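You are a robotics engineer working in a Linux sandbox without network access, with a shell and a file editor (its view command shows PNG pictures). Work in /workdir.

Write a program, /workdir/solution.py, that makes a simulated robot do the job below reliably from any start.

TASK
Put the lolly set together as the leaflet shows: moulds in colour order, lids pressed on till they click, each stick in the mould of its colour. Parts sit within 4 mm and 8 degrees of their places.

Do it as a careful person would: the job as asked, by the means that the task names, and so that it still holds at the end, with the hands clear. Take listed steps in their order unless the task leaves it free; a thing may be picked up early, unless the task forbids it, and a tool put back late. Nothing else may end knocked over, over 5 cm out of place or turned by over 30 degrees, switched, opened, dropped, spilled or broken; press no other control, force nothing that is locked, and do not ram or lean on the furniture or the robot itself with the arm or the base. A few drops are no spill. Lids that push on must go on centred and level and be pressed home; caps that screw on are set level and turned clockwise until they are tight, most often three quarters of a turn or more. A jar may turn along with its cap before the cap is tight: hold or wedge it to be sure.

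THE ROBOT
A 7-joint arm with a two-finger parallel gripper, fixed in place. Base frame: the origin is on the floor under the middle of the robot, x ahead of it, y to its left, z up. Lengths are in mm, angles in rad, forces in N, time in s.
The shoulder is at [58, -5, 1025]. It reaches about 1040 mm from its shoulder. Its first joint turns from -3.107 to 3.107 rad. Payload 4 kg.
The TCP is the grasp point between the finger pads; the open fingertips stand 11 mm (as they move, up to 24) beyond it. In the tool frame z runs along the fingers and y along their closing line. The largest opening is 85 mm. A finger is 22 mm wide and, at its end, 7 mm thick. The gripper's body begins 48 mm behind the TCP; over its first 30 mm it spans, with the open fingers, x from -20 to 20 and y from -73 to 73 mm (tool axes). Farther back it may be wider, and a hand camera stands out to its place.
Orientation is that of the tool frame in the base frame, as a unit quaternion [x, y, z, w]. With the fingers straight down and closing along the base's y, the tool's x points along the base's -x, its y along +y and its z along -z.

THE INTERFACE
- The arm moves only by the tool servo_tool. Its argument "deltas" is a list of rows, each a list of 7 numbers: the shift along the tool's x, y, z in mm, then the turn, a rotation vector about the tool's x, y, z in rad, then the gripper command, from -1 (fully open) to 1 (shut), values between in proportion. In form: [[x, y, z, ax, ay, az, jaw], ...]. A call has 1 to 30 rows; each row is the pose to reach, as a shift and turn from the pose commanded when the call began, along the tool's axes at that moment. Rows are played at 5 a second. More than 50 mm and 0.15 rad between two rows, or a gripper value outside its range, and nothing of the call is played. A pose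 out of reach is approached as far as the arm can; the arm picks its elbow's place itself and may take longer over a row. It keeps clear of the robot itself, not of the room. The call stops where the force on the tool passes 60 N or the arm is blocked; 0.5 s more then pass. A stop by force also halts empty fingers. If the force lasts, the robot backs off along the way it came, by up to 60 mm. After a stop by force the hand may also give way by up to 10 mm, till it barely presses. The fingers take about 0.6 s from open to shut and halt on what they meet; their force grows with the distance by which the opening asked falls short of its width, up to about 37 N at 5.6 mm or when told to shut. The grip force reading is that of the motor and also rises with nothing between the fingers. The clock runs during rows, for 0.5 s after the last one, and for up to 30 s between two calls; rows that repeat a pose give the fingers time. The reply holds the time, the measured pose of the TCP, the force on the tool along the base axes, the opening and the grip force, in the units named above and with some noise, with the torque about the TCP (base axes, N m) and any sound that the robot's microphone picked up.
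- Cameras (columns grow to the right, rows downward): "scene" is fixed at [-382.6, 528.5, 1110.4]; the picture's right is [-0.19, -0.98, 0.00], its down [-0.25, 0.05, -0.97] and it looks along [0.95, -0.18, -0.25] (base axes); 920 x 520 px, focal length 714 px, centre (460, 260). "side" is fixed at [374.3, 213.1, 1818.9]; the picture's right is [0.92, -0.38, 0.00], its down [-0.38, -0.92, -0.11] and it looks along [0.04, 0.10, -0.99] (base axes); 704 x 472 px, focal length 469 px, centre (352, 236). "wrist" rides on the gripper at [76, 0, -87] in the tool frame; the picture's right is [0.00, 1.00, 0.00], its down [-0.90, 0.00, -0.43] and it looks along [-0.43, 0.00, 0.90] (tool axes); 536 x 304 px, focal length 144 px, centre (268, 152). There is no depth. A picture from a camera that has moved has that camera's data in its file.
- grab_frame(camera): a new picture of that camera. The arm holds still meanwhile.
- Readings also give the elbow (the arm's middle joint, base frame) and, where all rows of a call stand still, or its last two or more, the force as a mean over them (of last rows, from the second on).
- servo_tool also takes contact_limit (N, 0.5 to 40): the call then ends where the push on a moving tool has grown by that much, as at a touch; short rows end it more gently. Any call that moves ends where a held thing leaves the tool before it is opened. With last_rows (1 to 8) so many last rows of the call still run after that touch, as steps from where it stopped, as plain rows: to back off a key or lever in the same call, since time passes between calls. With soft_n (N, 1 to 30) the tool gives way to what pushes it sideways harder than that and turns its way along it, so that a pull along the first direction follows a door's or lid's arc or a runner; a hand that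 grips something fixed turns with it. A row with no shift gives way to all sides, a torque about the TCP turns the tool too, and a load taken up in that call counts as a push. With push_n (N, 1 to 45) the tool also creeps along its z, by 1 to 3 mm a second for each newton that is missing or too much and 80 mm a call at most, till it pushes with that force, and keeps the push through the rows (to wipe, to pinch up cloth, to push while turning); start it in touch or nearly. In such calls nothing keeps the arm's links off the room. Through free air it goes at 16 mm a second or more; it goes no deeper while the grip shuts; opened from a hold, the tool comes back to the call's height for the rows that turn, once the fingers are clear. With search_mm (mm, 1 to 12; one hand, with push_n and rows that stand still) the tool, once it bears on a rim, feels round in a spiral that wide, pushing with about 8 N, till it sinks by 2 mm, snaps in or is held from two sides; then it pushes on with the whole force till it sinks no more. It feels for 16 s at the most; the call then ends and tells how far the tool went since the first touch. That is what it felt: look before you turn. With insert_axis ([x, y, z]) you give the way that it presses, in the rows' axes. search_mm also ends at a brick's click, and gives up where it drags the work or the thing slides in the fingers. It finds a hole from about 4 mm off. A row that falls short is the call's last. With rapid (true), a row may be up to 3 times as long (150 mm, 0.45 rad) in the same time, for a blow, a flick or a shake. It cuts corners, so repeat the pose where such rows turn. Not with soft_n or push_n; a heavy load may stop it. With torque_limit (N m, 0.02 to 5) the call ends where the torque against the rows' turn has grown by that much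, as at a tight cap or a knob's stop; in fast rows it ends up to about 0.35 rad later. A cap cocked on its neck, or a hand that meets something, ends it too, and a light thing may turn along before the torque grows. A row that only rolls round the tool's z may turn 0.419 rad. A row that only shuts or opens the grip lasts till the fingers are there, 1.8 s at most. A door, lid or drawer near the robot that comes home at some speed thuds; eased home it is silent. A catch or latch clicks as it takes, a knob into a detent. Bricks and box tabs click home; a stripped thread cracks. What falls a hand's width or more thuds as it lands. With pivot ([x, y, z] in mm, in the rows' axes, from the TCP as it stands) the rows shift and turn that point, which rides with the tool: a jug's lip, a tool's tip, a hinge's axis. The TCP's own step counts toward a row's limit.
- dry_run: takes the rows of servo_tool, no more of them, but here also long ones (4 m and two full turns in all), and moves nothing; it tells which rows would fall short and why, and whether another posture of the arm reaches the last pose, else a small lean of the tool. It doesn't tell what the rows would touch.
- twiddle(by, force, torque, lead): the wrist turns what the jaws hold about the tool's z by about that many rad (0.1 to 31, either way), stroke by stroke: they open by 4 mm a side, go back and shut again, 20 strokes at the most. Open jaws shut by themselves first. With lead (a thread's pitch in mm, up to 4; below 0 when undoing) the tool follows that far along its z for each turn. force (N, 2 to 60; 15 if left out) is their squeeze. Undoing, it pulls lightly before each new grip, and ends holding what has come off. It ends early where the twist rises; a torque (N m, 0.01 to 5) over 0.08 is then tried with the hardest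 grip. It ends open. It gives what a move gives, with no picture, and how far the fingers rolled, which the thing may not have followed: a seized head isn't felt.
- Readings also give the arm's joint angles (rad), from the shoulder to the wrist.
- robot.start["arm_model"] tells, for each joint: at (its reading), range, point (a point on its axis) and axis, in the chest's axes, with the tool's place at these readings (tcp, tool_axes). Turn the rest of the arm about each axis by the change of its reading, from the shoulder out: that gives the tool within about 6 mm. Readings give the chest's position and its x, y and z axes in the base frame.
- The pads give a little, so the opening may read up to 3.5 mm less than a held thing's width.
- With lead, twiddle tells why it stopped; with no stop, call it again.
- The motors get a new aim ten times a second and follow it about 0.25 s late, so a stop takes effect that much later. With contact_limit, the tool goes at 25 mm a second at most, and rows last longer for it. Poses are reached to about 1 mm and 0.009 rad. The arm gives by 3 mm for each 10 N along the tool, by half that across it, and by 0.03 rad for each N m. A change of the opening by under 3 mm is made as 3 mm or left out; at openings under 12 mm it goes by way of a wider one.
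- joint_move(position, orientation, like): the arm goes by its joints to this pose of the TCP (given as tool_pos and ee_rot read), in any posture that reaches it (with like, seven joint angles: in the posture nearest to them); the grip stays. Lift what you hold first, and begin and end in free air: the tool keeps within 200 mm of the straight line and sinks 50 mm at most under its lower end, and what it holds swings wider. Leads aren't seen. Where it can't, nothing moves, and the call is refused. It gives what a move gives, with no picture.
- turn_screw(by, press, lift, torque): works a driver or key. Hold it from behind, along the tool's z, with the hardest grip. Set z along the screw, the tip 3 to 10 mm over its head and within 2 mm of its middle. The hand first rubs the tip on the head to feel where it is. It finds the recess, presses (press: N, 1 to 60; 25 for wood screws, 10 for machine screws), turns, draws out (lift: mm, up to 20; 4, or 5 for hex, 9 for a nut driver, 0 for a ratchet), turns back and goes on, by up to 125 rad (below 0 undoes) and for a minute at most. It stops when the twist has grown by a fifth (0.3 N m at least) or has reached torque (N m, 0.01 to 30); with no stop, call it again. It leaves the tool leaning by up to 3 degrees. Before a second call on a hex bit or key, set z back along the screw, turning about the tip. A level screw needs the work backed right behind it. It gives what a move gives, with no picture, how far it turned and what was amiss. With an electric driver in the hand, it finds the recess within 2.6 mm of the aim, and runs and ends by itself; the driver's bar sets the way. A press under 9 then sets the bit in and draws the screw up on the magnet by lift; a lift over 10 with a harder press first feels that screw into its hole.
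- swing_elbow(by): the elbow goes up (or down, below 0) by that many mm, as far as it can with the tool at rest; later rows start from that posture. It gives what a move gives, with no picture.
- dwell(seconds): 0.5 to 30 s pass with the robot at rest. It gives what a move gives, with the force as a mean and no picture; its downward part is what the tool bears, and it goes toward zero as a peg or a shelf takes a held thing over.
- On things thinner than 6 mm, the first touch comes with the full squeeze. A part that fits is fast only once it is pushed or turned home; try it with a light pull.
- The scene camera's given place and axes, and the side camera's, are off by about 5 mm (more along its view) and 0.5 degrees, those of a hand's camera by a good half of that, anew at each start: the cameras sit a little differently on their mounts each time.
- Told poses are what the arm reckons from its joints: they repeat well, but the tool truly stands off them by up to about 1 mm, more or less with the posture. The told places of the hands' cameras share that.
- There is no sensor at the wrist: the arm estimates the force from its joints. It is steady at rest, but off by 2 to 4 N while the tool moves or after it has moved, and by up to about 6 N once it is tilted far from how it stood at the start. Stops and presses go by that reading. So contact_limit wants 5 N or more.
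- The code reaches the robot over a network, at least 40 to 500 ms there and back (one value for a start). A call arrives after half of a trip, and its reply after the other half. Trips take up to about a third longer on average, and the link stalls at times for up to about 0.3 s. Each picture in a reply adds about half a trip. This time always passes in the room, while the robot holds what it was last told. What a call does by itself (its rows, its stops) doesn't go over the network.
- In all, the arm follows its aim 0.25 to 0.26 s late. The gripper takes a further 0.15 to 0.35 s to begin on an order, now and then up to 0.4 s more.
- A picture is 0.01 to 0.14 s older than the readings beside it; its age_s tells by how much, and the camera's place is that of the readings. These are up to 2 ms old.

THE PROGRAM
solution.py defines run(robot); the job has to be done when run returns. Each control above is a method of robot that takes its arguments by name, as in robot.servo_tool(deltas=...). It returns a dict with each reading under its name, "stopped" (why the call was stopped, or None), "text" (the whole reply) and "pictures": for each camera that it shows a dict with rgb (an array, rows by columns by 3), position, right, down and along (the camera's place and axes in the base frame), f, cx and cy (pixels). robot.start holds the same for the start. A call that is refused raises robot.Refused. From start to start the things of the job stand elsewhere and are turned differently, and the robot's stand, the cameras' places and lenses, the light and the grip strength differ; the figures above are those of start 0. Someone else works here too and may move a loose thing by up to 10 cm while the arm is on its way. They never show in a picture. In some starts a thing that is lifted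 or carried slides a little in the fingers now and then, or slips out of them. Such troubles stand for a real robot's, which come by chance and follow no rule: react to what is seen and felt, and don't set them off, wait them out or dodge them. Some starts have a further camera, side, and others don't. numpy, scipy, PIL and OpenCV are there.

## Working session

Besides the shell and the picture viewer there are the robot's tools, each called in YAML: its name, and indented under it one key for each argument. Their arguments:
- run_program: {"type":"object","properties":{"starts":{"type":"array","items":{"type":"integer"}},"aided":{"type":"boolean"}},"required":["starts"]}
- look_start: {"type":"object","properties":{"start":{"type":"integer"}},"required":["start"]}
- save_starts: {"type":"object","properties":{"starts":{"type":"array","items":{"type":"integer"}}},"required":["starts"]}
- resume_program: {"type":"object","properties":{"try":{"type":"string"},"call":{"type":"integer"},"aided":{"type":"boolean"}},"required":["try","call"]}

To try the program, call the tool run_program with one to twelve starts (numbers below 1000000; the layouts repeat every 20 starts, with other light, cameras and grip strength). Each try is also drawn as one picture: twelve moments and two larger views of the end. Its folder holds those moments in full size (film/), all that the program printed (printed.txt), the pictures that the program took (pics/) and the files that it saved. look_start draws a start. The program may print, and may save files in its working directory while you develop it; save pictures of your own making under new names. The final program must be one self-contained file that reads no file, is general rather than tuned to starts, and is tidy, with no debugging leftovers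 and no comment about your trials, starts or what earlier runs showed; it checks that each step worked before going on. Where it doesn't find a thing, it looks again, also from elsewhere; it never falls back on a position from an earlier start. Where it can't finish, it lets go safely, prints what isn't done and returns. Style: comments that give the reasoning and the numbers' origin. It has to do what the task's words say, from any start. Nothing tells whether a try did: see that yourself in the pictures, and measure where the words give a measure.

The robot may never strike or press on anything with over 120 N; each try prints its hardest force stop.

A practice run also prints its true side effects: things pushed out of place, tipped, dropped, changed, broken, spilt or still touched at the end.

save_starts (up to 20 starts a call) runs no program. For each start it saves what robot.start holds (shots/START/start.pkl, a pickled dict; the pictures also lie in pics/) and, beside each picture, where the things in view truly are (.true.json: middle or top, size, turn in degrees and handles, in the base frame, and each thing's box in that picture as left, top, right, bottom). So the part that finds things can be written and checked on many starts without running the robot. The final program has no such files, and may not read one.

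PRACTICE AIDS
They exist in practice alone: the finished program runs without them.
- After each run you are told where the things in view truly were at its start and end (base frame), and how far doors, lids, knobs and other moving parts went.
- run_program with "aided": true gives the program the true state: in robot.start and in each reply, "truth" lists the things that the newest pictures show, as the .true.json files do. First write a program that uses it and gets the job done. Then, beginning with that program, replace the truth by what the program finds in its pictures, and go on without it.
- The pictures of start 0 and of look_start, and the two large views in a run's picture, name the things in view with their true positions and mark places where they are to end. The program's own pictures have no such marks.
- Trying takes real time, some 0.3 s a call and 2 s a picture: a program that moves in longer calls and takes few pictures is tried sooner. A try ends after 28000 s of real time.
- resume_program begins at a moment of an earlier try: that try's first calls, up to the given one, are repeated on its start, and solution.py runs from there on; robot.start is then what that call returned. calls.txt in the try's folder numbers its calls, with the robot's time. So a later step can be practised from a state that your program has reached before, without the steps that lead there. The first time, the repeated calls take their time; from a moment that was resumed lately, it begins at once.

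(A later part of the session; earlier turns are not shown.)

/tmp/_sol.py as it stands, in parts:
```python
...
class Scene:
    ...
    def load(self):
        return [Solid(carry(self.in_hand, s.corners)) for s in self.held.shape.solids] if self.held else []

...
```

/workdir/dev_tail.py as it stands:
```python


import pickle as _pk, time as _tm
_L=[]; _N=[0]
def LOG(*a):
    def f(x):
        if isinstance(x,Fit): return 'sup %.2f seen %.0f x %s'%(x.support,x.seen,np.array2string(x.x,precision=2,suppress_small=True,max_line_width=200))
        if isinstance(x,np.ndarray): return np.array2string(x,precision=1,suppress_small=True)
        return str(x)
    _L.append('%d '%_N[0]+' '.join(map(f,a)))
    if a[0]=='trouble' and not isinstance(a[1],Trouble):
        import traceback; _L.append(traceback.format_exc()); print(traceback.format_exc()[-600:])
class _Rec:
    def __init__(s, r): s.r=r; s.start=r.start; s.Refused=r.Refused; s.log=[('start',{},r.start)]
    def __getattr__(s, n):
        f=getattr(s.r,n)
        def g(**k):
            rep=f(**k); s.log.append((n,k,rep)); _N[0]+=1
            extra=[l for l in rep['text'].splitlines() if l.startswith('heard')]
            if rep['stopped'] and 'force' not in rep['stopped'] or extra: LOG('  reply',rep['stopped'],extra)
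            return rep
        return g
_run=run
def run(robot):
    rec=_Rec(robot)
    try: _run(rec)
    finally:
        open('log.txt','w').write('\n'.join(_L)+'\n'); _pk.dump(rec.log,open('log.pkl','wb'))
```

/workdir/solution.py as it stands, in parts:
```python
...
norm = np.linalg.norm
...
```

```bash
cd /workdir && cat src/*.py dev_tail.py > solution.py; cat > t_moved.py <<'E'
import pickle,numpy as np,glob,sys
for d in sorted(glob.glob('runs/0*')):
    try: L=pickle.load(open(d+'/log.pkl','rb'))
    except Exception: continue
    last={}; out=[]; near=[]
    lids=[]
    for i,(n,k,r) in enumerate(L):
        if 'tool_pos' in r and r['tool_pos'][2]<900: near.append(np.array(r['tool_pos']))
        for t in r.get('truth',[]) or []:
            c=np.array(t['centre']); nm=t['name']
            dn=lambda p: min([np.hypot(*(q-p)[:2]) for q in near],default=999)
            if 'lid' in nm:
                if i==0: lids.append(c)
                elif len(lids)==5 and min(np.linalg.norm(c-q) for q in lids)>8 and dn(c)>60 and c[2]<780:
                    out.append((i,'lid',c.tolist())); lids=[]
                continue
            if nm in last and np.linalg.norm(c-last[nm])>8 and (dn(last[nm])>60 or 'rack' in nm) and last[nm][2]<812: out.append((i,nm,(c-last[nm]).tolist()))
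            last[nm]=c
    if out: print(d[5:],out[:4])
E
timeout 550 python t_moved.py
```

```text
014_start19 [(542, 'yellow lolly stick', [-19.0, 15.0, 0.0]), (542, 'green lolly stick', [-14.0, 20.0, 0.0]), (542, 'blue lolly stick', [-17.0, 18.0, 0.0]), (597, 'yellow lolly stick', [-32.0, 29.0, 0.0])]
014_start4 [(274, 'lid', [419.0, -27.0, 576.0]), (354, 'yellow lolly stick', [-50.0, 69.0, 0.0])]
015_start0 [(213, 'red lolly stick', [-11.0, 1.0, 0.0]), (213, 'orange lolly stick', [-8.0, 6.0, 0.0]), (213, 'yellow lolly stick', [-14.0, 0.0, 1.0]), (213, 'green lolly stick', [-10.0, 6.0, 0.0])]
015_start19 [(550, 'yellow lolly stick', [-4.0, 12.0, -4.0]), (551, 'yellow lolly stick', [11.0, 35.0, -42.0]), (690, 'red lolly stick', [17.0, -14.0, 24.0]), (690, 'yellow lolly stick', [-33.0, 40.0, -8.0])]
017_start13 [(197, 'lid', [639.0, 117.0, 755.0])]
018_start26 [(83, 'green lolly mould', [-111.0, 858.0, -759.0]), (83, 'blue lolly mould', [-31.0, 53.0, 0.0]), (84, 'green lolly mould', [-3.0, 9.0, -11.0]), (85, 'green lolly mould', [-3.0, 7.0, -4.0])]
018_start28 [(1784, 'yellow lolly stick', [-102.0, 150.0, -449.0])]
018_start30 [(1188, 'lid', [85.0, 460.0, 771.0])]
019_start30 [(450, 'red lolly stick', [49.0, 11.0, -40.0])]
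```

run_program:
  starts: [1040,2141,3242,4343,5444,6545,7646,8747]

```text
start 1040: the program ran to its end; ended at 566 s after 343 calls; force stops 0; side effects: none; picture: runs/022_start1040/film.png
truly, at the start (base frame, mm): lolly rack middle [482.0, 474.0, 773.0], turned -117.0 degrees; red lolly mould middle [380.0, 620.0, 793.0], turned -51.0 degrees; red lolly stick middle [714.0, 259.0, 800.0], turned -45.0 degrees; orange lolly mould middle [300.0, 680.0, 793.0], turned -98.0 degrees; orange lolly stick middle [814.0, 159.0, 800.0], turned -45.0 degrees; yellow lolly mould middle [355.0, 533.0, 793.0], turned -45.0 degrees; yellow lolly stick middle [681.0, 292.0, 800.0], turned -45.0 degrees; green lolly mould middle [214.0, 559.0, 793.0], turned -80.0 degrees; green lolly stick middle [782.0, 191.0, 800.0], turned -45.0 degrees; blue lolly mould middle [272.0, 523.0, 793.0], turned -90.0 degrees; blue lolly stick middle [748.0, 225.0, 800.0], turned -45.0 degrees; drip lid middle [721.0, 346.0, 755.0], turned -4.0 degrees; drip lid middle [613.0, 112.0, 755.0], turned -113.0 degrees; drip lid middle [665.0, 199.0, 755.0], turned 168.0 degrees; drip lid middle [704.0, 114.0, 755.0], turned -45.0 degrees; drip lid middle [763.0, 71.0, 755.0], turned -128.0 degrees
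truly, at the end (base frame, mm): lolly rack middle [482.0, 474.0, 773.0], turned -117.0 degrees; red lolly mould middle [528.0, 565.0, 796.0], turned -117.0 degrees; red lolly stick middle [529.0, 566.0, 839.0], turned 63.0 degrees; orange lolly mould middle [505.0, 519.0, 796.0], turned -117.0 degrees; orange lolly stick middle [506.0, 520.0, 839.0], turned -117.0 degrees; yellow lolly mould middle [481.0, 473.0, 796.0], turned -117.0 degrees; yellow lolly stick middle [482.0, 473.0, 839.0], turned -117.0 degrees; green lolly mould middle [459.0, 426.0, 796.0], turned -117.0 degrees; green lolly stick middle [459.0, 427.0, 839.0], turned -117.0 degrees; blue lolly mould middle [435.0, 380.0, 796.0], turned -117.0 degrees; blue lolly stick middle [435.0, 381.0, 839.0], turned -117.0 degrees; drip lid middle [435.0, 380.0, 839.0], turned 63.0 degrees; drip lid middle [481.0, 473.0, 839.0], turned -117.0 degrees; drip lid middle [529.0, 566.0, 839.0], turned -117.0 degrees; drip lid middle [506.0, 519.0, 839.0], turned 63.0 degrees; drip lid middle [459.0, 426.0, 839.0], turned 64.0 degrees
The lolly set is put together.

start 2141: the program ran to its end; ended at 1049 s after 630 calls; force stops 0; side effects: none; picture: runs/022_start2141/film.png
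truly, at the start (base frame, mm): lolly rack middle [498.0, 232.0, 773.0], turned -149.0 degrees; red lolly mould middle [210.0, 449.0, 793.0], turned 22.0 degrees; red lolly stick middle [714.0, 117.0, 800.0], turned -45.0 degrees; orange lolly mould middle [421.0, 511.0, 793.0], turned 128.0 degrees; orange lolly stick middle [814.0, 17.0, 800.0], turned -45.0 degrees; yellow lolly mould middle [300.0, 329.0, 793.0], turned -103.0 degrees; yellow lolly stick middle [681.0, 150.0, 800.0], turned -45.0 degrees; green lolly mould middle [301.0, 580.0, 793.0], turned -8.0 degrees; green lolly stick middle [782.0, 49.0, 800.0], turned -45.0 degrees; blue lolly mould middle [337.0, 510.0, 793.0], turned 133.0 degrees; blue lolly stick middle [748.0, 84.0, 800.0], turned -45.0 degrees; drip lid middle [735.0, 172.0, 755.0], turned -14.0 degrees; drip lid middle [771.0, -3.0, 755.0], turned -125.0 degrees; drip lid middle [668.0, 78.0, 755.0], turned 99.0 degrees; drip lid middle [681.0, -132.0, 753.0], turned 91.0 degrees; drip lid middle [630.0, -79.0, 754.0], turned -151.0 degrees
truly, at the end (base frame, mm): lolly rack middle [498.0, 232.0, 773.0], turned -149.0 degrees; red lolly mould middle [588.0, 285.0, 796.0], turned 31.0 degrees; red lolly stick middle [588.0, 285.0, 839.0], turned -150.0 degrees; orange lolly mould middle [543.0, 258.0, 796.0], turned 30.0 degrees; orange lolly stick middle [543.0, 258.0, 839.0], turned -150.0 degrees; yellow lolly mould middle [500.0, 231.0, 796.0], turned -149.0 degrees; yellow lolly stick middle [500.0, 231.0, 839.0], turned -149.0 degrees; green lolly mould middle [455.0, 205.0, 796.0], turned 31.0 degrees; green lolly stick middle [455.0, 205.0, 839.0], turned -149.0 degrees; blue lolly mould middle [409.0, 179.0, 796.0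], turned 31.0 degrees; blue lolly stick middle [410.0, 179.0, 839.0], turned -150.0 degrees; drip lid middle [409.0, 179.0, 839.0], turned -150.0 degrees; drip lid middle [543.0, 258.0, 839.0], turned -150.0 degrees; drip lid middle [455.0, 205.0, 839.0], turned 31.0 degrees; drip lid middle [588.0, 285.0, 839.0], turned -149.0 degrees; drip lid middle [500.0, 231.0, 839.0], turned -150.0 degrees
Looking again: the arm stopped on its way: stopped in row 5: the held thing left the tool; the commanded pose is now the measured one.
The orange mould has slipped out of the fingers.
Looking again: the arm stopped on its way: stopped in row 19: the held thing left the tool; the commanded pose is now the measured one.
The green stick has slipped out of the fingers.
Looking again: the green stick can't be taken.
Looking again: the green stick can't be taken.
Looking again: the green stick can't be taken.
Looking again: the arm stopped on its way: stopped in row 13: the held thing left the tool; the commanded pose is now the measured one.
The green stick has slipped out of the fingers.
Looking again: the green stick can't be seen where it was pushed.
The lolly set is put together.

start 3242: the program ran to its end; ended at 512 s after 338 calls; force stops 0; side effects: none; picture: runs/022_start3242/film.png
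truly, at the start (base frame, mm): lolly rack middle [452.0, 347.0, 773.0], turned -171.0 degrees; red lolly mould middle [213.0, 658.0, 793.0], turned -87.0 degrees; red lolly stick middle [645.0, 193.0, 800.0], turned -47.0 degrees; orange lolly mould middle [94.0, 559.0, 793.0], turned -122.0 degrees; orange lolly stick middle [740.0, 90.0, 800.0], turned -47.0 degrees; yellow lolly mould middle [354.0, 515.0, 793.0], turned 164.0 degrees; yellow lolly stick middle [613.0, 228.0, 800.0], turned -47.0 degrees; green lolly mould middle [296.0, 585.0, 793.0], turned 88.0 degrees; green lolly stick middle [710.0, 123.0, 800.0], turned -47.0 degrees; blue lolly mould middle [180.0, 463.0, 793.0], turned 66.0 degrees; blue lolly stick middle [677.0, 159.0, 800.0], turned -47.0 degrees; drip lid middle [536.0, 175.0, 755.0], turned -41.0 degrees; drip lid middle [614.0, 147.0, 755.0], turned -68.0 degrees; drip lid middle [635.0, 71.0, 755.0], turned -21.0 degrees; drip lid middle [544.0, 18.0, 755.0], turned -73.0 degrees; drip lid middle [620.0, -38.0, 755.0], turned -153.0 degrees
truly, at the end (base frame, mm): lolly rack middle [452.0, 347.0, 773.0], turned -171.0 degrees; red lolly mould middle [555.0, 363.0, 796.0], turned -171.0 degrees; red lolly stick middle [555.0, 363.0, 839.0], turned 9.0 degrees; orange lolly mould middle [502.0, 353.0, 796.0], turned -171.0 degrees; orange lolly stick middle [502.0, 354.0, 839.0], turned 8.0 degrees; yellow lolly mould middle [452.0, 347.0, 796.0], turned -172.0 degrees; yellow lolly stick middle [453.0, 347.0, 839.0], turned 9.0 degrees; green lolly mould middle [401.0, 339.0, 796.0], turned 8.0 degrees; green lolly stick middle [401.0, 339.0, 839.0], turned 9.0 degrees; blue lolly mould middle [348.0, 331.0, 796.0], turned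 9.0 degrees; blue lolly stick middle [349.0, 332.0, 839.0], turned 9.0 degrees; drip lid middle [401.0, 339.0, 839.0], turned 8.0 degrees; drip lid middle [348.0, 331.0, 839.0], turned 9.0 degrees; drip lid middle [555.0, 363.0, 839.0], turned 9.0 degrees; drip lid middle [452.0, 347.0, 839.0], turned 8.0 degrees; drip lid middle [502.0, 353.0, 839.0], turned -171.0 degrees
The lolly set is put together.

start 4343: the program ran to its end; ended at 633 s after 337 calls; force stops 0; side effects: none; picture: runs/022_start4343/film.png
truly, at the start (base frame, mm): lolly rack middle [435.0, 313.0, 773.0], turned 45.0 degrees; red lolly mould middle [150.0, 658.0, 785.0], turned 135.0 degrees; red lolly stick middle [647.0, 202.0, 800.0], turned -51.0 degrees; orange lolly mould middle [94.0, 534.0, 793.0], turned 118.0 degrees; orange lolly stick middle [735.0, 92.0, 800.0], turned -51.0 degrees; yellow lolly mould middle [227.0, 377.0, 793.0], turned -125.0 degrees; yellow lolly stick middle [618.0, 239.0, 800.0], turned -51.0 degrees; green lolly mould middle [267.0, 626.0, 793.0], turned -99.0 degrees; green lolly stick middle [707.0, 127.0, 800.0], turned -51.0 degrees; blue lolly mould middle [139.0, 467.0, 793.0], turned 170.0 degrees; blue lolly stick middle [677.0, 165.0, 800.0], turned -51.0 degrees; drip lid middle [484.0, 132.0, 755.0], turned 36.0 degrees; drip lid middle [636.0, 151.0, 755.0], turned -140.0 degrees; drip lid middle [579.0, 126.0, 755.0], turned -125.0 degrees; drip lid middle [562.0, 9.0, 755.0], turned 56.0 degrees; drip lid middle [703.0, 46.0, 755.0], turned 50.0 degrees
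truly, at the end (base frame, mm): lolly rack middle [435.0, 313.0, 773.0], turned 45.0 degrees; red lolly mould middle [363.0, 239.0, 796.0], turned 45.0 degrees; red lolly stick middle [364.0, 239.0, 839.0], turned -135.0 degrees; orange lolly mould middle [399.0, 274.0, 796.0], turned 45.0 degrees; orange lolly stick middle [400.0, 275.0, 839.0], turned -134.0 degrees; yellow lolly mould middle [435.0, 312.0, 796.0], turned -135.0 degrees; yellow lolly stick middle [435.0, 312.0, 839.0], turned -135.0 degrees; green lolly mould middle [471.0, 349.0, 796.0], turned -135.0 degrees; green lolly stick middle [471.0, 349.0, 839.0], turned -134.0 degrees; blue lolly mould middle [509.0, 386.0, 796.0], turned -135.0 degrees; blue lolly stick middle [509.0, 386.0, 839.0], turned -135.0 degrees; drip lid middle [363.0, 239.0, 839.0], turned 45.0 degrees; drip lid middle [509.0, 386.0, 839.0], turned -135.0 degrees; drip lid middle [435.0, 312.0, 839.0], turned 45.0 degrees; drip lid middle [399.0, 275.0, 839.0], turned 46.0 degrees; drip lid middle [471.0, 349.0, 839.0], turned 45.0 degrees
The lolly set is put together.

start 5444: the program ran to its end; ended at 789 s after 413 calls; force stops 0; side effects: none; picture: runs/022_start5444/film.png
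truly, at the start (base frame, mm): lolly rack middle [562.0, 246.0, 773.0], turned 44.0 degrees; red lolly mould middle [238.0, 368.0, 793.0], turned 174.0 degrees; red lolly stick middle [742.0, 78.0, 800.0], turned -42.0 degrees; orange lolly mould middle [177.0, 426.0, 793.0], turned 44.0 degrees; orange lolly stick middle [847.0, -16.0, 800.0], turned -42.0 degrees; yellow lolly mould middle [335.0, 286.0, 793.0], turned 51.0 degrees; yellow lolly stick middle [707.0, 109.0, 800.0], turned -42.0 degrees; green lolly mould middle [443.0, 442.0, 793.0], turned -35.0 degrees; green lolly stick middle [814.0, 14.0, 800.0], turned -42.0 degrees; blue lolly mould middle [305.0, 512.0, 793.0], turned -23.0 degrees; blue lolly stick middle [777.0, 47.0, 800.0], turned -42.0 degrees; drip lid middle [645.0, 73.0, 755.0], turned 49.0 degrees; drip lid middle [719.0, 36.0, 755.0], turned -130.0 degrees; drip lid middle [708.0, -98.0, 755.0], turned -115.0 degrees; drip lid middle [685.0, -150.0, 751.0], turned -128.0 degrees; drip lid middle [866.0, 31.0, 755.0], turned 47.0 degrees
truly, at the end (base frame, mm): lolly rack middle [562.0, 246.0, 773.0], turned 44.0 degrees; red lolly mould middle [488.0, 172.0, 796.0], turned -136.0 degrees; red lolly stick middle [488.0, 172.0, 839.0], turned -136.0 degrees; orange lolly mould middle [525.0, 209.0, 796.0], turned 44.0 degrees; orange lolly stick middle [526.0, 209.0, 839.0], turned 45.0 degrees; yellow lolly mould middle [561.0, 245.0, 796.0], turned 44.0 degrees; yellow lolly stick middle [561.0, 245.0, 839.0], turned -136.0 degrees; green lolly mould middle [599.0, 282.0, 796.0], turned 44.0 degrees; green lolly stick middle [599.0, 282.0, 839.0], turned -136.0 degrees; blue lolly mould middle [636.0, 317.0, 796.0],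 turned 44.0 degrees; blue lolly stick middle [636.0, 317.0, 839.0], turned -136.0 degrees; drip lid middle [562.0, 245.0, 839.0], turned -136.0 degrees; drip lid middle [599.0, 282.0, 839.0], turned -136.0 degrees; drip lid middle [488.0, 172.0, 839.0], turned -136.0 degrees; drip lid middle [525.0, 209.0, 839.0], turned -135.0 degrees; drip lid middle [636.0, 317.0, 839.0], turned 44.0 degrees
The lolly set is put together.

start 6545: the program ran to its end; ended at 649 s after 366 calls; force stops 0; side effects: none; picture: runs/022_start6545/film.png
truly, at the start (base frame, mm): lolly rack middle [430.0, 418.0, 773.0], turned 92.0 degrees; red lolly mould middle [316.0, 666.0, 793.0], turned 39.0 degrees; red lolly stick middle [654.0, 271.0, 800.0], turned -47.0 degrees; orange lolly mould middle [202.0, 706.0, 793.0], turned -148.0 degrees; orange lolly stick middle [750.0, 168.0, 800.0], turned -47.0 degrees; yellow lolly mould middle [238.0, 481.0, 793.0], turned 48.0 degrees; yellow lolly stick middle [622.0, 305.0, 800.0], turned -47.0 degrees; green lolly mould middle [96.0, 578.0, 793.0], turned 119.0 degrees; green lolly stick middle [719.0, 201.0, 800.0], turned -47.0 degrees; blue lolly mould middle [55.0, 622.0, 793.0], turned 154.0 degrees; blue lolly stick middle [686.0, 237.0, 800.0], turned -47.0 degrees; drip lid middle [577.0, 279.0, 755.0], turned -93.0 degrees; drip lid middle [574.0, 195.0, 755.0], turned -47.0 degrees; drip lid middle [523.0, 135.0, 755.0], turned -109.0 degrees; drip lid middle [617.0, 11.0, 752.0], turned -32.0 degrees; drip lid middle [617.0, 139.0, 755.0], turned 38.0 degrees
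truly, at the end (base frame, mm): lolly rack middle [430.0, 418.0, 773.0], turned 92.0 degrees; red lolly mould middle [433.0, 313.0, 796.0], turned 92.0 degrees; red lolly stick middle [433.0, 313.0, 839.0], turned -88.0 degrees; orange lolly mould middle [431.0, 365.0, 796.0], turned -88.0 degrees; orange lolly stick middle [431.0, 365.0, 839.0], turned -89.0 degrees; yellow lolly mould middle [430.0, 416.0, 796.0], turned 92.0 degrees; yellow lolly stick middle [430.0, 418.0, 839.0], turned -89.0 degrees; green lolly mould middle [429.0, 470.0, 796.0], turned 91.0 degrees; green lolly stick middle [429.0, 470.0, 839.0], turned -89.0 degrees; blue lolly mould middle [426.0, 522.0, 796.0], turned 91.0 degrees; blue lolly stick middle [426.0, 522.0, 839.0], turned -89.0 degrees; drip lid middle [426.0, 522.0, 839.0], turned -89.0 degrees; drip lid middle [431.0, 365.0, 839.0], turned 92.0 degrees; drip lid middle [433.0, 313.0, 839.0], turned -88.0 degrees; drip lid middle [429.0, 470.0, 839.0], turned -89.0 degrees; drip lid middle [430.0, 417.0, 839.0], turned 91.0 degrees
Looking again: the arm stopped on its way: stopped in row 1: the arm was blocked (arm near the robot's body); the commanded pose is now the measured one.
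Looking again: the arm stopped on its way: stopped in row 1: the arm was blocked (arm near the robot's body); the commanded pose is now the measured one.
Looking again: the arm stopped on its way: stopped in row 1: the arm was blocked (arm near the robot's body); the commanded pose is now the measured one.
Looking again: the arm stopped on its way: stopped in row 1: the arm was blocked (arm near the robot's body); the commanded pose is now the measured one.
Looking again: the arm stopped on its way: stopped in row 1: the arm was blocked (arm near the robot's body); the commanded pose is now the measured one.
Looking again: the arm stopped on its way: stopped in row 2: the arm was blocked (arm near the robot's body); the commanded pose is now the measured one.
Looking again: the arm stopped on its way: stopped in row 3: the arm was blocked (arm near the robot's body); the commanded pose is now the measured one.
Looking again: the arm stopped on its way: stopped in row 1: the arm was blocked (arm near the robot's body); the commanded pose is now the measured one.
Looking again: the arm stopped on its way: stopped in row 2: the arm was blocked (arm near the robot's body); the commanded pose is now the measured one.
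Looking again: the arm stopped on its way: stopped in row 2: the arm was blocked (arm near the robot's body); the commanded pose is now the measured one.
Looking again: the arm stopped on its way: stopped in row 3: the arm was blocked (arm near the robot's body); the commanded pose is now the measured one.
Looking again: the arm stopped: stopped in row 8: the held thing left the tool; the commanded pose is now the measured one.
The red mould has slipped out of the fingers.
The lolly set is put together.

start 7646: the program ran to its end; ended at 719 s after 394 calls; force stops 0; side effects: none; picture: runs/022_start7646/film.png
truly, at the start (base frame, mm): lolly rack middle [517.0, 348.0, 773.0], turned 78.0 degrees; red lolly mould middle [253.0, 421.0, 793.0], turned 41.0 degrees; red lolly stick middle [714.0, 188.0, 800.0], turned -45.0 degrees; orange lolly mould middle [374.0, 555.0, 793.0], turned -95.0 degrees; orange lolly stick middle [814.0, 88.0, 800.0], turned -45.0 degrees; yellow lolly mould middle [457.0, 455.0, 756.0], turned -19.0 degrees; yellow lolly stick middle [681.0, 221.0, 800.0], turned -45.0 degrees; green lolly mould middle [130.0, 580.0, 785.0], turned 104.0 degrees; green lolly stick middle [782.0, 120.0, 800.0], turned -45.0 degrees; blue lolly mould middle [188.0, 486.0, 793.0], turned 147.0 degrees; blue lolly stick middle [748.0, 155.0, 800.0], turned -45.0 degrees; drip lid middle [693.0, 285.0, 753.0], turned 130.0 degrees; drip lid middle [637.0, 109.0, 755.0], turned -45.0 degrees; drip lid middle [663.0, 44.0, 755.0], turned -70.0 degrees; drip lid middle [581.0, 63.0, 755.0], turned 9.0 degrees; drip lid middle [701.0, -45.0, 755.0], turned 71.0 degrees
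truly, at the end (base frame, mm): lolly rack middle [517.0, 348.0, 773.0], turned 78.0 degrees; red lolly mould middle [496.0, 246.0, 796.0], turned 78.0 degrees; red lolly stick middle [496.0, 246.0, 839.0], turned -102.0 degrees; orange lolly mould middle [507.0, 296.0, 796.0], turned -102.0 degrees; orange lolly stick middle [507.0, 298.0, 839.0], turned -102.0 degrees; yellow lolly mould middle [517.0, 349.0, 796.0], turned -102.0 degrees; yellow lolly stick middle [517.0, 349.0, 839.0], turned -102.0 degrees; green lolly mould middle [528.0, 398.0, 796.0], turned 78.0 degrees; green lolly stick middle [529.0, 399.0, 839.0], turned -102.0 degrees; blue lolly mould middle [538.0, 450.0, 796.0], turned 78.0 degrees; blue lolly stick middle [539.0, 451.0, 839.0], turned -102.0 degrees; drip lid middle [538.0, 450.0, 839.0], turned 78.0 degrees; drip lid middle [507.0, 297.0, 839.0], turned 78.0 degrees; drip lid middle [517.0, 349.0, 839.0], turned 78.0 degrees; drip lid middle [496.0, 246.0, 839.0], turned 78.0 degrees; drip lid middle [528.0, 398.0, 839.0], turned 78.0 degrees
The lolly set is put together.

start 8747: the program ran to its end; ended at 352 s after 243 calls; force stops 0; side effects: none; picture: runs/022_start8747/film.png
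truly, at the start (base frame, mm): lolly rack middle [419.0, 389.0, 773.0], turned 6.0 degrees; red lolly mould middle [243.0, 665.0, 793.0], turned -117.0 degrees; red lolly stick middle [616.0, 228.0, 800.0], turned -42.0 degrees; orange lolly mould middle [128.0, 500.0, 793.0], turned 61.0 degrees; orange lolly stick middle [721.0, 133.0, 800.0], turned -42.0 degrees; yellow lolly mould middle [412.0, 531.0, 751.0], turned -38.0 degrees; yellow lolly stick middle [581.0, 259.0, 800.0], turned -42.0 degrees; green lolly mould middle [316.0, 595.0, 793.0], turned 37.0 degrees; green lolly stick middle [687.0, 164.0, 800.0], turned -42.0 degrees; blue lolly mould middle [221.0, 601.0, 793.0], turned -164.0 degrees; blue lolly stick middle [651.0, 196.0, 800.0], turned -42.0 degrees; drip lid middle [525.0, 213.0, 755.0], turned 54.0 degrees; drip lid middle [648.0, 82.0, 755.0], turned -99.0 degrees; drip lid middle [510.0, 83.0, 755.0], turned 4.0 degrees; drip lid middle [565.0, 12.0, 755.0], turned -86.0 degrees; drip lid middle [638.0, -1.0, 755.0], turned 126.0 degrees
truly, at the end (base frame, mm): lolly rack middle [419.0, 389.0, 773.0], turned 6.0 degrees; red lolly mould middle [243.0, 665.0, 793.0], turned -117.0 degrees; red lolly stick middle [616.0, 228.0, 800.0], turned -42.0 degrees; orange lolly mould middle [128.0, 500.0, 793.0], turned 61.0 degrees; orange lolly stick middle [721.0, 133.0, 800.0], turned -42.0 degrees; yellow lolly mould middle [412.0, 531.0, 751.0], turned -38.0 degrees; yellow lolly stick middle [581.0, 259.0, 800.0], turned -42.0 degrees; green lolly mould middle [316.0, 595.0, 793.0], turned 37.0 degrees; green lolly stick middle [687.0, 164.0, 800.0], turned -42.0 degrees; blue lolly mould middle [221.0, 601.0, 793.0], turned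 -164.0 degrees; blue lolly stick middle [651.0, 196.0, 800.0], turned -42.0 degrees; drip lid middle [525.0, 213.0, 755.0], turned 54.0 degrees; drip lid middle [648.0, 82.0, 755.0], turned -99.0 degrees; drip lid middle [510.0, 83.0, 755.0], turned 4.0 degrees; drip lid middle [565.0, 12.0, 755.0], turned -86.0 degrees; drip lid middle [638.0, -1.0, 755.0], turned 126.0 degrees
Looking again: the arm stopped on its way: out of reach.
Looking again: the arm stopped on its way: out of reach.
Looking again: the arm stopped on its way: out of reach.
Looking again: the arm stopped on its way: out of reach.
Looking again: the arm stopped on its way: out of reach.
Looking again: the arm stopped on its way: out of reach.
Looking again: the arm stopped on its way: out of reach.
Looking again: the arm stopped on its way: out of reach.
Looking again: the arm stopped on its way: out of reach.
Looking again: the arm stopped on its way: out of reach.
Looking again: the arm stopped on its way: out of reach.
Looking again: the arm stopped on its way: out of reach.
Looking again: the arm stopped on its way: out of reach.
Looking again: the arm stopped on its way: out of reach.
Looking again: the arm stopped on its way: out of reach.
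Looking again: the arm stopped on its way: out of reach.
Looking again: the arm stopped on its way: out of reach.
Looking again: the arm stopped on its way: out of reach.
Looking again: the arm stopped on its way: out of reach.
Looking again: the arm stopped on its way: out of reach.
Looking again: the arm stopped on its way: out of reach.
Looking again: the arm stopped on its way: out of reach.
Looking again: the arm stopped on its way: out of reach.
Looking again: the arm stopped on its way: out of reach.
Looking again: the arm stopped on its way: out of reach.
Looking again: the arm stopped on its way: out of reach.
Looking again: the arm stopped on its way: out of reach.
Looking again: the arm stopped on its way: out of reach.
Looking again: the arm stopped on its way: out of reach.
Looking again: the arm stopped on its way: out of reach.
Looking again: the arm stopped on its way: out of reach.
Looking again: the arm stopped on its way: out of reach.
Looking again: the arm stopped on its way: out of reach.
Looking again: the arm stopped on its way: out of reach.
Looking again: the arm stopped on its way: out of reach.
Looking again: the arm stopped on its way: out of reach.
Looking again: the arm stopped on its way: out of reach.
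Looking again: the arm stopped on its way: out of reach.
Looking again: the arm stopped on its way: out of reach.
Looking again: the arm stopped on its way: out of reach.
Looking again: the arm stopped on its way: out of reach.
Not done: red mould, orange mould, yellow mould, green mould, blue mould, red stick, orange stick, yellow stick, green stick, blue stick, lid, lid, lid, lid, lid.
```

```bash
cd /workdir && python - <<'E'
import pickle,numpy as np
for d,n in (('022_start8747',40),('022_start6545',45)):
    L=pickle.load(open(f'runs/{d}/log.pkl','rb'))
    print(d)
    for i,(nm,k,r) in enumerate(L[:n]):
        if 'tool_pos' in r: print(i,nm,len(k.get('deltas',[])),np.round(r['tool_pos']),np.round(r['joint angles'],2),np.round(r['elbow']),(r.get('stopped') or '')[:70],[l[:150] for l in r.get('text','').splitlines() if 'reach' in l])
E
```

```text
022_start8747
0 start 0 [ 431.   -4. 1084.] [ 2.09 -0.63  1.4   1.61  0.63  1.64  2.46] [ 191. -206. 1367.]  []
1 servo_tool 23 [ 456.   -4. 1089.] [ 2.35 -1.06  0.94  1.6   1.04  2.05  3.06] [ 322. -253. 1236.]  ['out of reach, approached as far as the arm can: row 10 (row 10: joint 6, 7 at its end (1 is at the shoulder); short by 3.0 mm and 0.105 rad)']
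2 servo_tool 23 [ 492.   -5. 1090.] [ 2.   -0.45  1.54  1.65  0.58  1.31  0.87] [ 146. -158. 1406.]  []
3 servo_tool 12 [ 510.   -5. 1090.] [ 2.08 -0.22  1.92  1.67  0.27  1.1  -0.22] [ 113.  -68. 1437.]  []
5 servo_tool 10 [ 442.  236. 1090.] [ 2.6  -0.27  1.8   1.66  0.36  1.13 -0.3 ] [ 159.  -44. 1432.]  []
6 swing_elbow 0 [ 442.  236. 1090.] [ 2.69 -0.2   1.99  1.66  0.24  1.1  -0.18] [ 136.  -21. 1438.]  ['out of reach, approached as far as the arm can: row 1']
8 servo_tool 5 [ 395.  300. 1089.] [ 2.84 -0.22  1.95  1.66  0.27  1.11 -0.22] [ 145.  -11. 1437.]  []
10 servo_tool 8 [ 264.  395. 1090.] [ 3.06 -0.35  1.63  1.69  0.47  1.16 -0.41] [ 197.    0. 1423.]  ['out of reach, approached as far as the arm can: row 7 (row 7: joint 1 at its end (1 is at the shoulder); short by 27.0 mm and 0.052 rad)']
11 servo_tool 6 [ 389.  307. 1090.] [ 2.76 -0.36  1.66  1.66  0.48  1.18 -0.41] [ 198.  -42. 1420.]  []
12 swing_elbow 0 [ 389.  308. 1090.] [ 2.86 -0.22  1.94  1.66  0.27  1.11 -0.21] [ 148.  -11. 1436.]  ['out of reach, approached as far as the arm can: row 1']
14 servo_tool 8 [ 269.  394. 1092.] [ 3.07 -0.43  1.54  1.67  0.58  1.22 -0.52] [ 2.29e+02 -1.00e+00  1.41e+03]  ['out of reach, approached as far as the arm can: row 6 (row 6: joint 1 at its end (1 is at the shoulder); short by 31.0 mm and 0.07 rad)']
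15 servo_tool 6 [ 389.  307. 1092.] [ 2.76 -0.44  1.56  1.66  0.59  1.23 -0.51] [ 226.  -54. 1408.]  []
16 swing_elbow 0 [ 389.  308. 1092.] [ 3.06 -0.15  2.24  1.65  0.14  1.1  -0.08] [ 119.   11. 1442.]  ['out of reach, approached as far as the arm can: row 1']
18 servo_tool 8 [ 270.  395. 1093.] [ 3.06 -0.38  1.59  1.67  0.52  1.19 -0.46] [ 212.   -0. 1417.]  ['out of reach, approached as far as the arm can: row 6 (row 6: joint 1 at its end (1 is at the shoulder); short by 30.0 mm and 0.07 rad)']
19 servo_tool 6 [ 389.  306. 1093.] [ 2.75 -0.4   1.61  1.65  0.52  1.21 -0.45] [ 209.  -48. 1415.]  []
20 swing_elbow 0 [ 388.  306. 1094.] [ 2.98 -0.17  2.13  1.65  0.18  1.11 -0.12] [ 126.    5. 1441.]  ['out of reach, approached as far as the arm can: row 1']
22 servo_tool 8 [ 269.  394. 1096.] [ 3.06 -0.43  1.53  1.66  0.58  1.23 -0.52] [ 230.   -2. 1410.]  ['out of reach, approached as far as the arm can: row 6 (row 6: joint 1 at its end (1 is at the shoulder); short by 31.0 mm and 0.07 rad)']
23 servo_tool 6 [ 389.  307. 1095.] [ 2.75 -0.45  1.54  1.66  0.6   1.24 -0.52] [ 229.  -57. 1406.]  []
24 swing_elbow 0 [ 389.  307. 1095.] [ 3.01 -0.16  2.18  1.65  0.16  1.1  -0.1 ] [ 121.    7. 1441.]  ['out of reach, approached as far as the arm can: row 1']
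26 servo_tool 8 [ 269.  394. 1097.] [ 3.06 -0.42  1.54  1.66  0.56  1.24 -0.5 ] [ 228.   -2. 1411.]  ['out of reach, approached as far as the arm can: row 7 (row 7: joint 1 at its end (1 is at the shoulder); short by 31.0 mm and 0.07 rad)']
27 servo_tool 6 [ 389.  308. 1097.] [ 2.76 -0.44  1.55  1.65  0.59  1.25 -0.52] [ 226.  -55. 1408.]  []
28 swing_elbow 0 [ 388.  308. 1097.] [ 2.81 -0.25  1.84  1.65  0.32  1.14 -0.26] [ 155.  -19. 1434.]  ['out of reach, approached as far as the arm can: row 1']
30 servo_tool 8 [ 268.  394. 1098.] [ 3.06 -0.34  1.64  1.66  0.46  1.19 -0.4 ] [1.960e+02 1.000e+00 1.423e+03]  ['out of reach, approached as far as the arm can: row 6 (row 6: joint 1 at its end (1 is at the shoulder); short by 30.0 mm and 0.07 rad)']
31 servo_tool 6 [ 389.  308. 1098.] [ 2.76 -0.35  1.66  1.64  0.47  1.19 -0.4 ] [ 193.  -40. 1422.]  []
32 swing_elbow 0 [ 389.  307. 1098.] [ 2.86 -0.21  1.94  1.64  0.26  1.13 -0.2 ] [ 143.  -10. 1437.]  ['out of reach, approached as far as the arm can: row 1']
34 servo_tool 7 [ 268.  395. 1099.] [ 3.07 -0.38  1.59  1.65  0.51  1.22 -0.44] [ 211.   -0. 1418.]  ['out of reach, approached as far as the arm can: row 6 (row 6: joint 1 at its end (1 is at the shoulder); short by 31.0 mm and 0.07 rad)']
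35 servo_tool 6 [ 389.  307. 1099.] [ 2.75 -0.39  1.61  1.64  0.51  1.22 -0.45] [ 206.  -47. 1417.]  []
36 swing_elbow 0 [ 388.  307. 1099.] [ 3.   -0.15  2.17  1.64  0.16  1.12 -0.11] [ 120.    7. 1441.]  ['out of reach, approached as far as the arm can: row 1']
38 servo_tool 8 [ 267.  394. 1099.] [ 3.06 -0.34  1.63  1.65  0.47  1.2  -0.41] [1.970e+02 1.000e+00 1.423e+03]  ['out of reach, approached as far as the arm can: row 7 (row 7: joint 1 at its end (1 is at the shoulder); short by 29.0 mm and 0.07 rad)']
39 servo_tool 6 [ 390.  307. 1099.] [ 2.76 -0.36  1.66  1.63  0.48  1.21 -0.4 ] [ 199.  -42. 1420.]  []
022_start6545
0 start 0 [  80.  367. 1091.] [ 1.49  0.13 -0.02  1.57  0.    1.44  1.62] [  70.   56. 1442.]  []
1 servo_tool 14 [  80.  367. 1091.] [ 1.49  0.13 -0.02  1.57  0.    1.44  1.62] [  70.   56. 1442.] stopped in row 1: the arm was blocked (arm near the robot's body); the []
2 servo_tool 14 [  80.  367. 1091.] [ 1.49  0.13 -0.02  1.57  0.    1.44  1.62] [  70.   56. 1442.] stopped in row 1: the arm was blocked (arm near the robot's body); the []
3 servo_tool 14 [  80.  367. 1091.] [ 1.49  0.13 -0.03  1.57  0.    1.44  1.62] [  70.   56. 1442.] stopped in row 1: the arm was blocked (arm near the robot's body); the []
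4 servo_tool 14 [  80.  367. 1091.] [ 1.49  0.13 -0.03  1.57  0.    1.44  1.62] [  70.   56. 1442.] stopped in row 1: the arm was blocked (arm near the robot's body); the []
5 servo_tool 14 [  80.  367. 1091.] [ 1.49  0.13 -0.03  1.57  0.    1.44  1.62] [  70.   56. 1442.] stopped in row 1: the arm was blocked (arm near the robot's body); the []
6 servo_tool 14 [  80.  367. 1091.] [ 1.48  0.13 -0.03  1.57  0.    1.44  1.62] [  70.   55. 1442.] stopped in row 2: the arm was blocked (arm near the robot's body); the []
7 servo_tool 14 [  80.  371. 1091.] [ 1.48  0.13 -0.03  1.57  0.01  1.42  1.53] [  70.   55. 1442.] stopped in row 3: the arm was blocked (arm near the robot's body); the []
8 servo_tool 14 [  80.  371. 1091.] [ 1.48  0.13 -0.04  1.57  0.01  1.42  1.53] [  70.   55. 1442.] stopped in row 1: the arm was blocked (arm near the robot's body); the []
9 servo_tool 14 [  81.  373. 1091.] [ 1.48  0.13 -0.04  1.57  0.01  1.42  1.49] [  70.   55. 1442.] stopped in row 2: the arm was blocked (arm near the robot's body); the []
10 servo_tool 13 [  82.  375. 1091.] [ 1.48  0.13 -0.04  1.57  0.01  1.41  1.45] [  70.   55. 1442.] stopped in row 2: the arm was blocked (arm near the robot's body); the []
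11 servo_tool 13 [  82.  380. 1091.] [ 1.48  0.13 -0.04  1.57  0.01  1.39  1.34] [  70.   55. 1442.] stopped in row 3: the arm was blocked (arm near the robot's body); the []
12 servo_tool 12 [  85.  449. 1091.] [ 1.54  0.12  0.03  1.63 -0.    1.09  0.  ] [  67.   49. 1443.]  []
14 servo_tool 11 [ 355.  341. 1091.] [ 1.11  0.11  0.29  1.64 -0.05  1.09  0.05] [  87.   42. 1443.]  []
16 servo_tool 4 [ 396.  299. 1090.] [ 1.02  0.11  0.34  1.65 -0.06  1.09  0.05] [  90.   39. 1443.]  []
18 servo_tool 8 [ 254.  406. 1091.] [ 1.32  0.11  0.23  1.64 -0.04  1.09  0.04] [  77.   46. 1443.]  []
20 servo_tool 13 [ 487.  142. 1090.] [ 0.81  0.12  0.57  1.65 -0.1   1.09  0.1 ] [ 101.   34. 1442.]  []
22 servo_tool 9 [480. -12. 991.] [ 0.61  0.22  0.78  1.88 -0.22  0.92  0.23] [ 144.   50. 1434.]  []
24 servo_tool 11 [374. 278. 990.] [ 1.09  0.19  0.44  1.87 -0.12  0.9   0.12] [ 103.   71. 1437.]  []
26 servo_tool 11 [100. 418. 990.] [ 1.55  0.19  0.09  1.86 -0.02  0.9   0.02] [  67.   80. 1438.]  []
28 servo_tool 9 [152. 623. 990.] [ 1.49  0.52  0.1   1.43 -0.09  0.77  0.07] [  83.  210. 1389.]  []
30 servo_tool 9 [360. 554. 990.] [ 1.2   0.53  0.21  1.43 -0.17  0.78  0.13] [ 142.  196. 1388.]  []
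32 servo_tool 9 [532. 416. 991.] [ 0.89  0.53  0.27  1.43 -0.22  0.79  0.17] [ 199.  162. 1387.]  []
34 servo_tool 9 [647. 229. 991.] [ 0.6   0.54  0.38  1.43 -0.3   0.8   0.23] [ 243.  119. 1385.]  []
36 servo_tool 9 [690.  15. 991.] [ 0.31  0.55  0.47  1.43 -0.38  0.81  0.28] [ 273.   61. 1383.]  []
38 servo_tool 18 [399. 421. 940.] [ 1.61  0.55  0.89  1.76 -0.41  0.67 -1.75] [  58.  225. 1380.]  []
39 swing_elbow 0 [399. 421. 940.] [ 1.14  0.44  0.17  1.75  0.24  0.64 -2.32] [ 141.  161. 1405.]  ['out of reach, approached as far as the arm can: row 1']
41 servo_tool 14 [411. 443. 941.] [ 0.99  0.95 -0.14  0.76  0.35  1.75 -0.93] [ 253.  283. 1269.]  []
43 servo_tool 14 [457. 402. 940.] [ 0.46  1.02 -0.66  0.75  0.24  1.73  0.64] [ 383.  151. 1248.]  []
44 swing_elbow 0 [457. 402. 940.] [ 0.55  0.97 -0.34  0.76 -0.    1.72  0.76] [ 359.  175. 1264.]  ['out of reach, approached as far as the arm can: row 1']
```

View /workdir/runs/022_start8747/film.png

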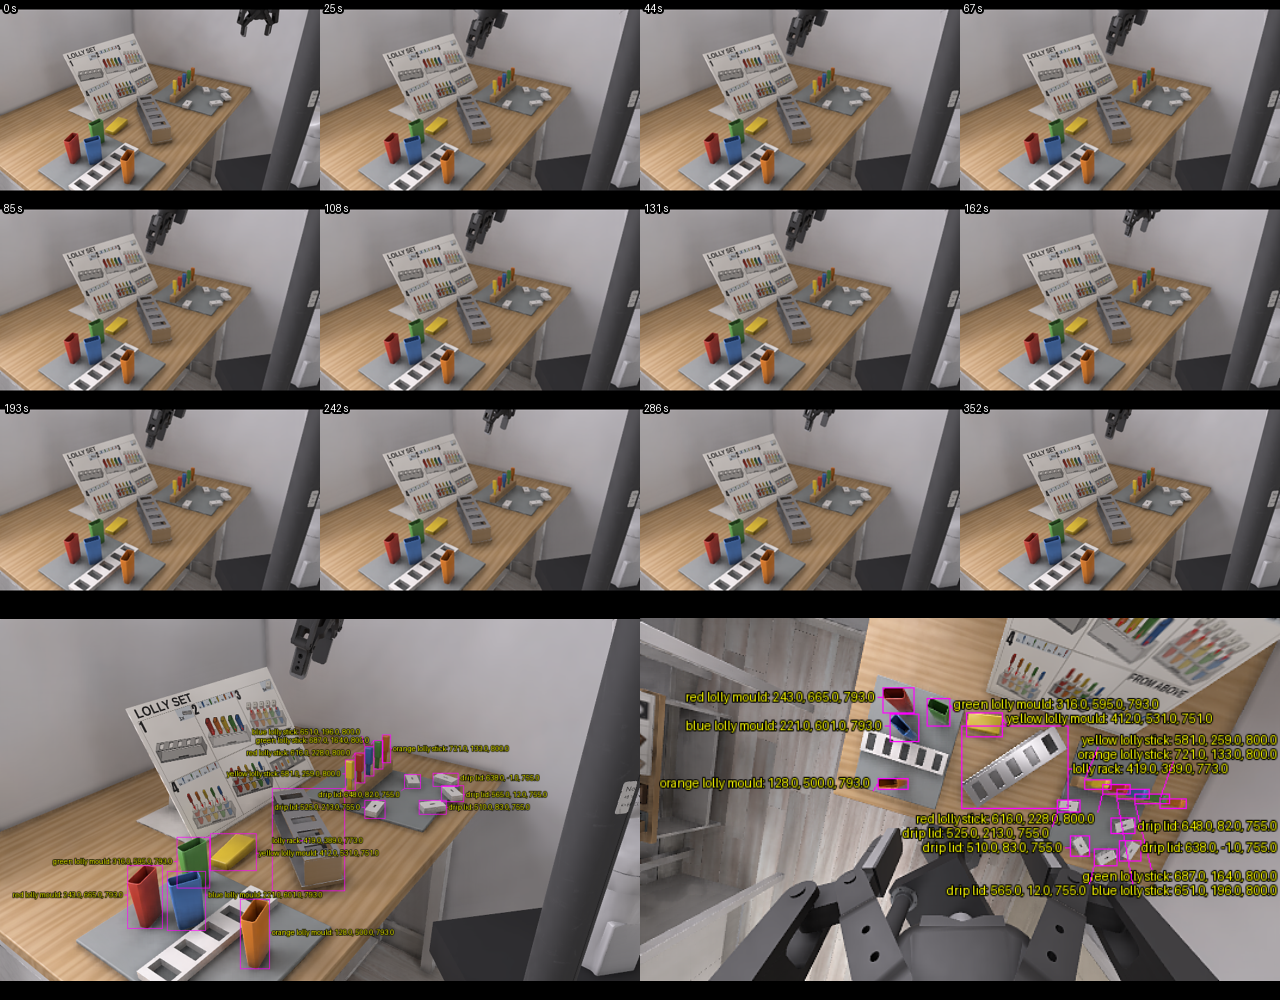

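save_starts:
  starts: [8747,6545,100001,123402,234503,345604,456705,567806,678907,789008,890109,901210,11111,22212,33313,44414,55515,66616,77717,88818]

```text
shots/8747: start.pkl, pics/000_scene.true.json, pics/000_wrist.true.json, pics/000_side.true.json
shots/6545: start.pkl, pics/000_scene.true.json, pics/000_wrist.true.json, pics/000_side.true.json
shots/100001: start.pkl, pics/000_scene.true.json, pics/000_wrist.true.json, pics/000_side.true.json
shots/123402: start.pkl, pics/000_scene.true.json, pics/000_wrist.true.json, pics/000_side.true.json
shots/234503: start.pkl, pics/000_scene.true.json, pics/000_wrist.true.json, pics/000_side.true.json
shots/345604: start.pkl, pics/000_scene.true.json, pics/000_wrist.true.json, pics/000_side.true.json
shots/456705: start.pkl, pics/000_scene.true.json, pics/000_wrist.true.json, pics/000_side.true.json
shots/567806: start.pkl, pics/000_scene.true.json, pics/000_wrist.true.json, pics/000_side.true.json
shots/678907: start.pkl, pics/000_scene.true.json, pics/000_wrist.true.json, pics/000_side.true.json
shots/789008: start.pkl, pics/000_scene.true.json, pics/000_wrist.true.json, pics/000_side.true.json
shots/890109: start.pkl, pics/000_scene.true.json, pics/000_wrist.true.json, pics/000_side.true.json
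shots/901210: start.pkl, pics/000_scene.true.json, pics/000_wrist.true.json, pics/000_side.true.json
shots/11111: start.pkl, pics/000_scene.true.json, pics/000_wrist.true.json, pics/000_side.true.json
shots/22212: start.pkl, pics/000_scene.true.json, pics/000_wrist.true.json, pics/000_side.true.json
shots/33313: start.pkl, pics/000_scene.true.json, pics/000_wrist.true.json, pics/000_side.true.json
shots/44414: start.pkl, pics/000_scene.true.json, pics/000_wrist.true.json, pics/000_side.true.json
shots/55515: start.pkl, pics/000_scene.true.json, pics/000_wrist.true.json, pics/000_side.true.json
shots/66616: start.pkl, pics/000_scene.true.json, pics/000_wrist.true.json, pics/000_side.true.json
shots/77717: start.pkl, pics/000_scene.true.json, pics/000_wrist.true.json, pics/000_side.true.json
shots/88818: start.pkl, pics/000_scene.true.json, pics/000_wrist.true.json, pics/000_side.true.json
```

save_starts:
  starts: [99919,120,221,322,423,524,625,726,827,928,1029,1130,1231,1332,1433,1534,1635,1736,1837,1938]

```text
shots/99919: start.pkl, pics/000_scene.true.json, pics/000_wrist.true.json, pics/000_side.true.json
shots/120: start.pkl, pics/000_scene.true.json, pics/000_wrist.true.json, pics/000_side.true.json
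shots/221: start.pkl, pics/000_scene.true.json, pics/000_wrist.true.json, pics/000_side.true.json
shots/322: start.pkl, pics/000_scene.true.json, pics/000_wrist.true.json, pics/000_side.true.json
shots/423: start.pkl, pics/000_scene.true.json, pics/000_wrist.true.json, pics/000_side.true.json
shots/524: start.pkl, pics/000_scene.true.json, pics/000_wrist.true.json, pics/000_side.true.json
shots/625: start.pkl, pics/000_scene.true.json, pics/000_wrist.true.json, pics/000_side.true.json
shots/726: start.pkl, pics/000_scene.true.json, pics/000_wrist.true.json, pics/000_side.true.json
shots/827: start.pkl, pics/000_scene.true.json, pics/000_wrist.true.json, pics/000_side.true.json
shots/928: start.pkl, pics/000_scene.true.json, pics/000_wrist.true.json, pics/000_side.true.json
shots/1029: start.pkl, pics/000_scene.true.json, pics/000_wrist.true.json, pics/000_side.true.json
shots/1130: start.pkl, pics/000_scene.true.json, pics/000_wrist.true.json, pics/000_side.true.json
shots/1231: start.pkl, pics/000_scene.true.json, pics/000_wrist.true.json, pics/000_side.true.json
shots/1332: start.pkl, pics/000_scene.true.json, pics/000_wrist.true.json, pics/000_side.true.json
shots/1433: start.pkl, pics/000_scene.true.json, pics/000_wrist.true.json, pics/000_side.true.json
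shots/1534: start.pkl, pics/000_scene.true.json, pics/000_wrist.true.json, pics/000_side.true.json
shots/1635: start.pkl, pics/000_scene.true.json, pics/000_wrist.true.json, pics/000_side.true.json
shots/1736: start.pkl, pics/000_scene.true.json, pics/000_wrist.true.json, pics/000_side.true.json
shots/1837: start.pkl, pics/000_scene.true.json, pics/000_wrist.true.json, pics/000_side.true.json
shots/1938: start.pkl, pics/000_scene.true.json, pics/000_wrist.true.json, pics/000_side.true.json
```

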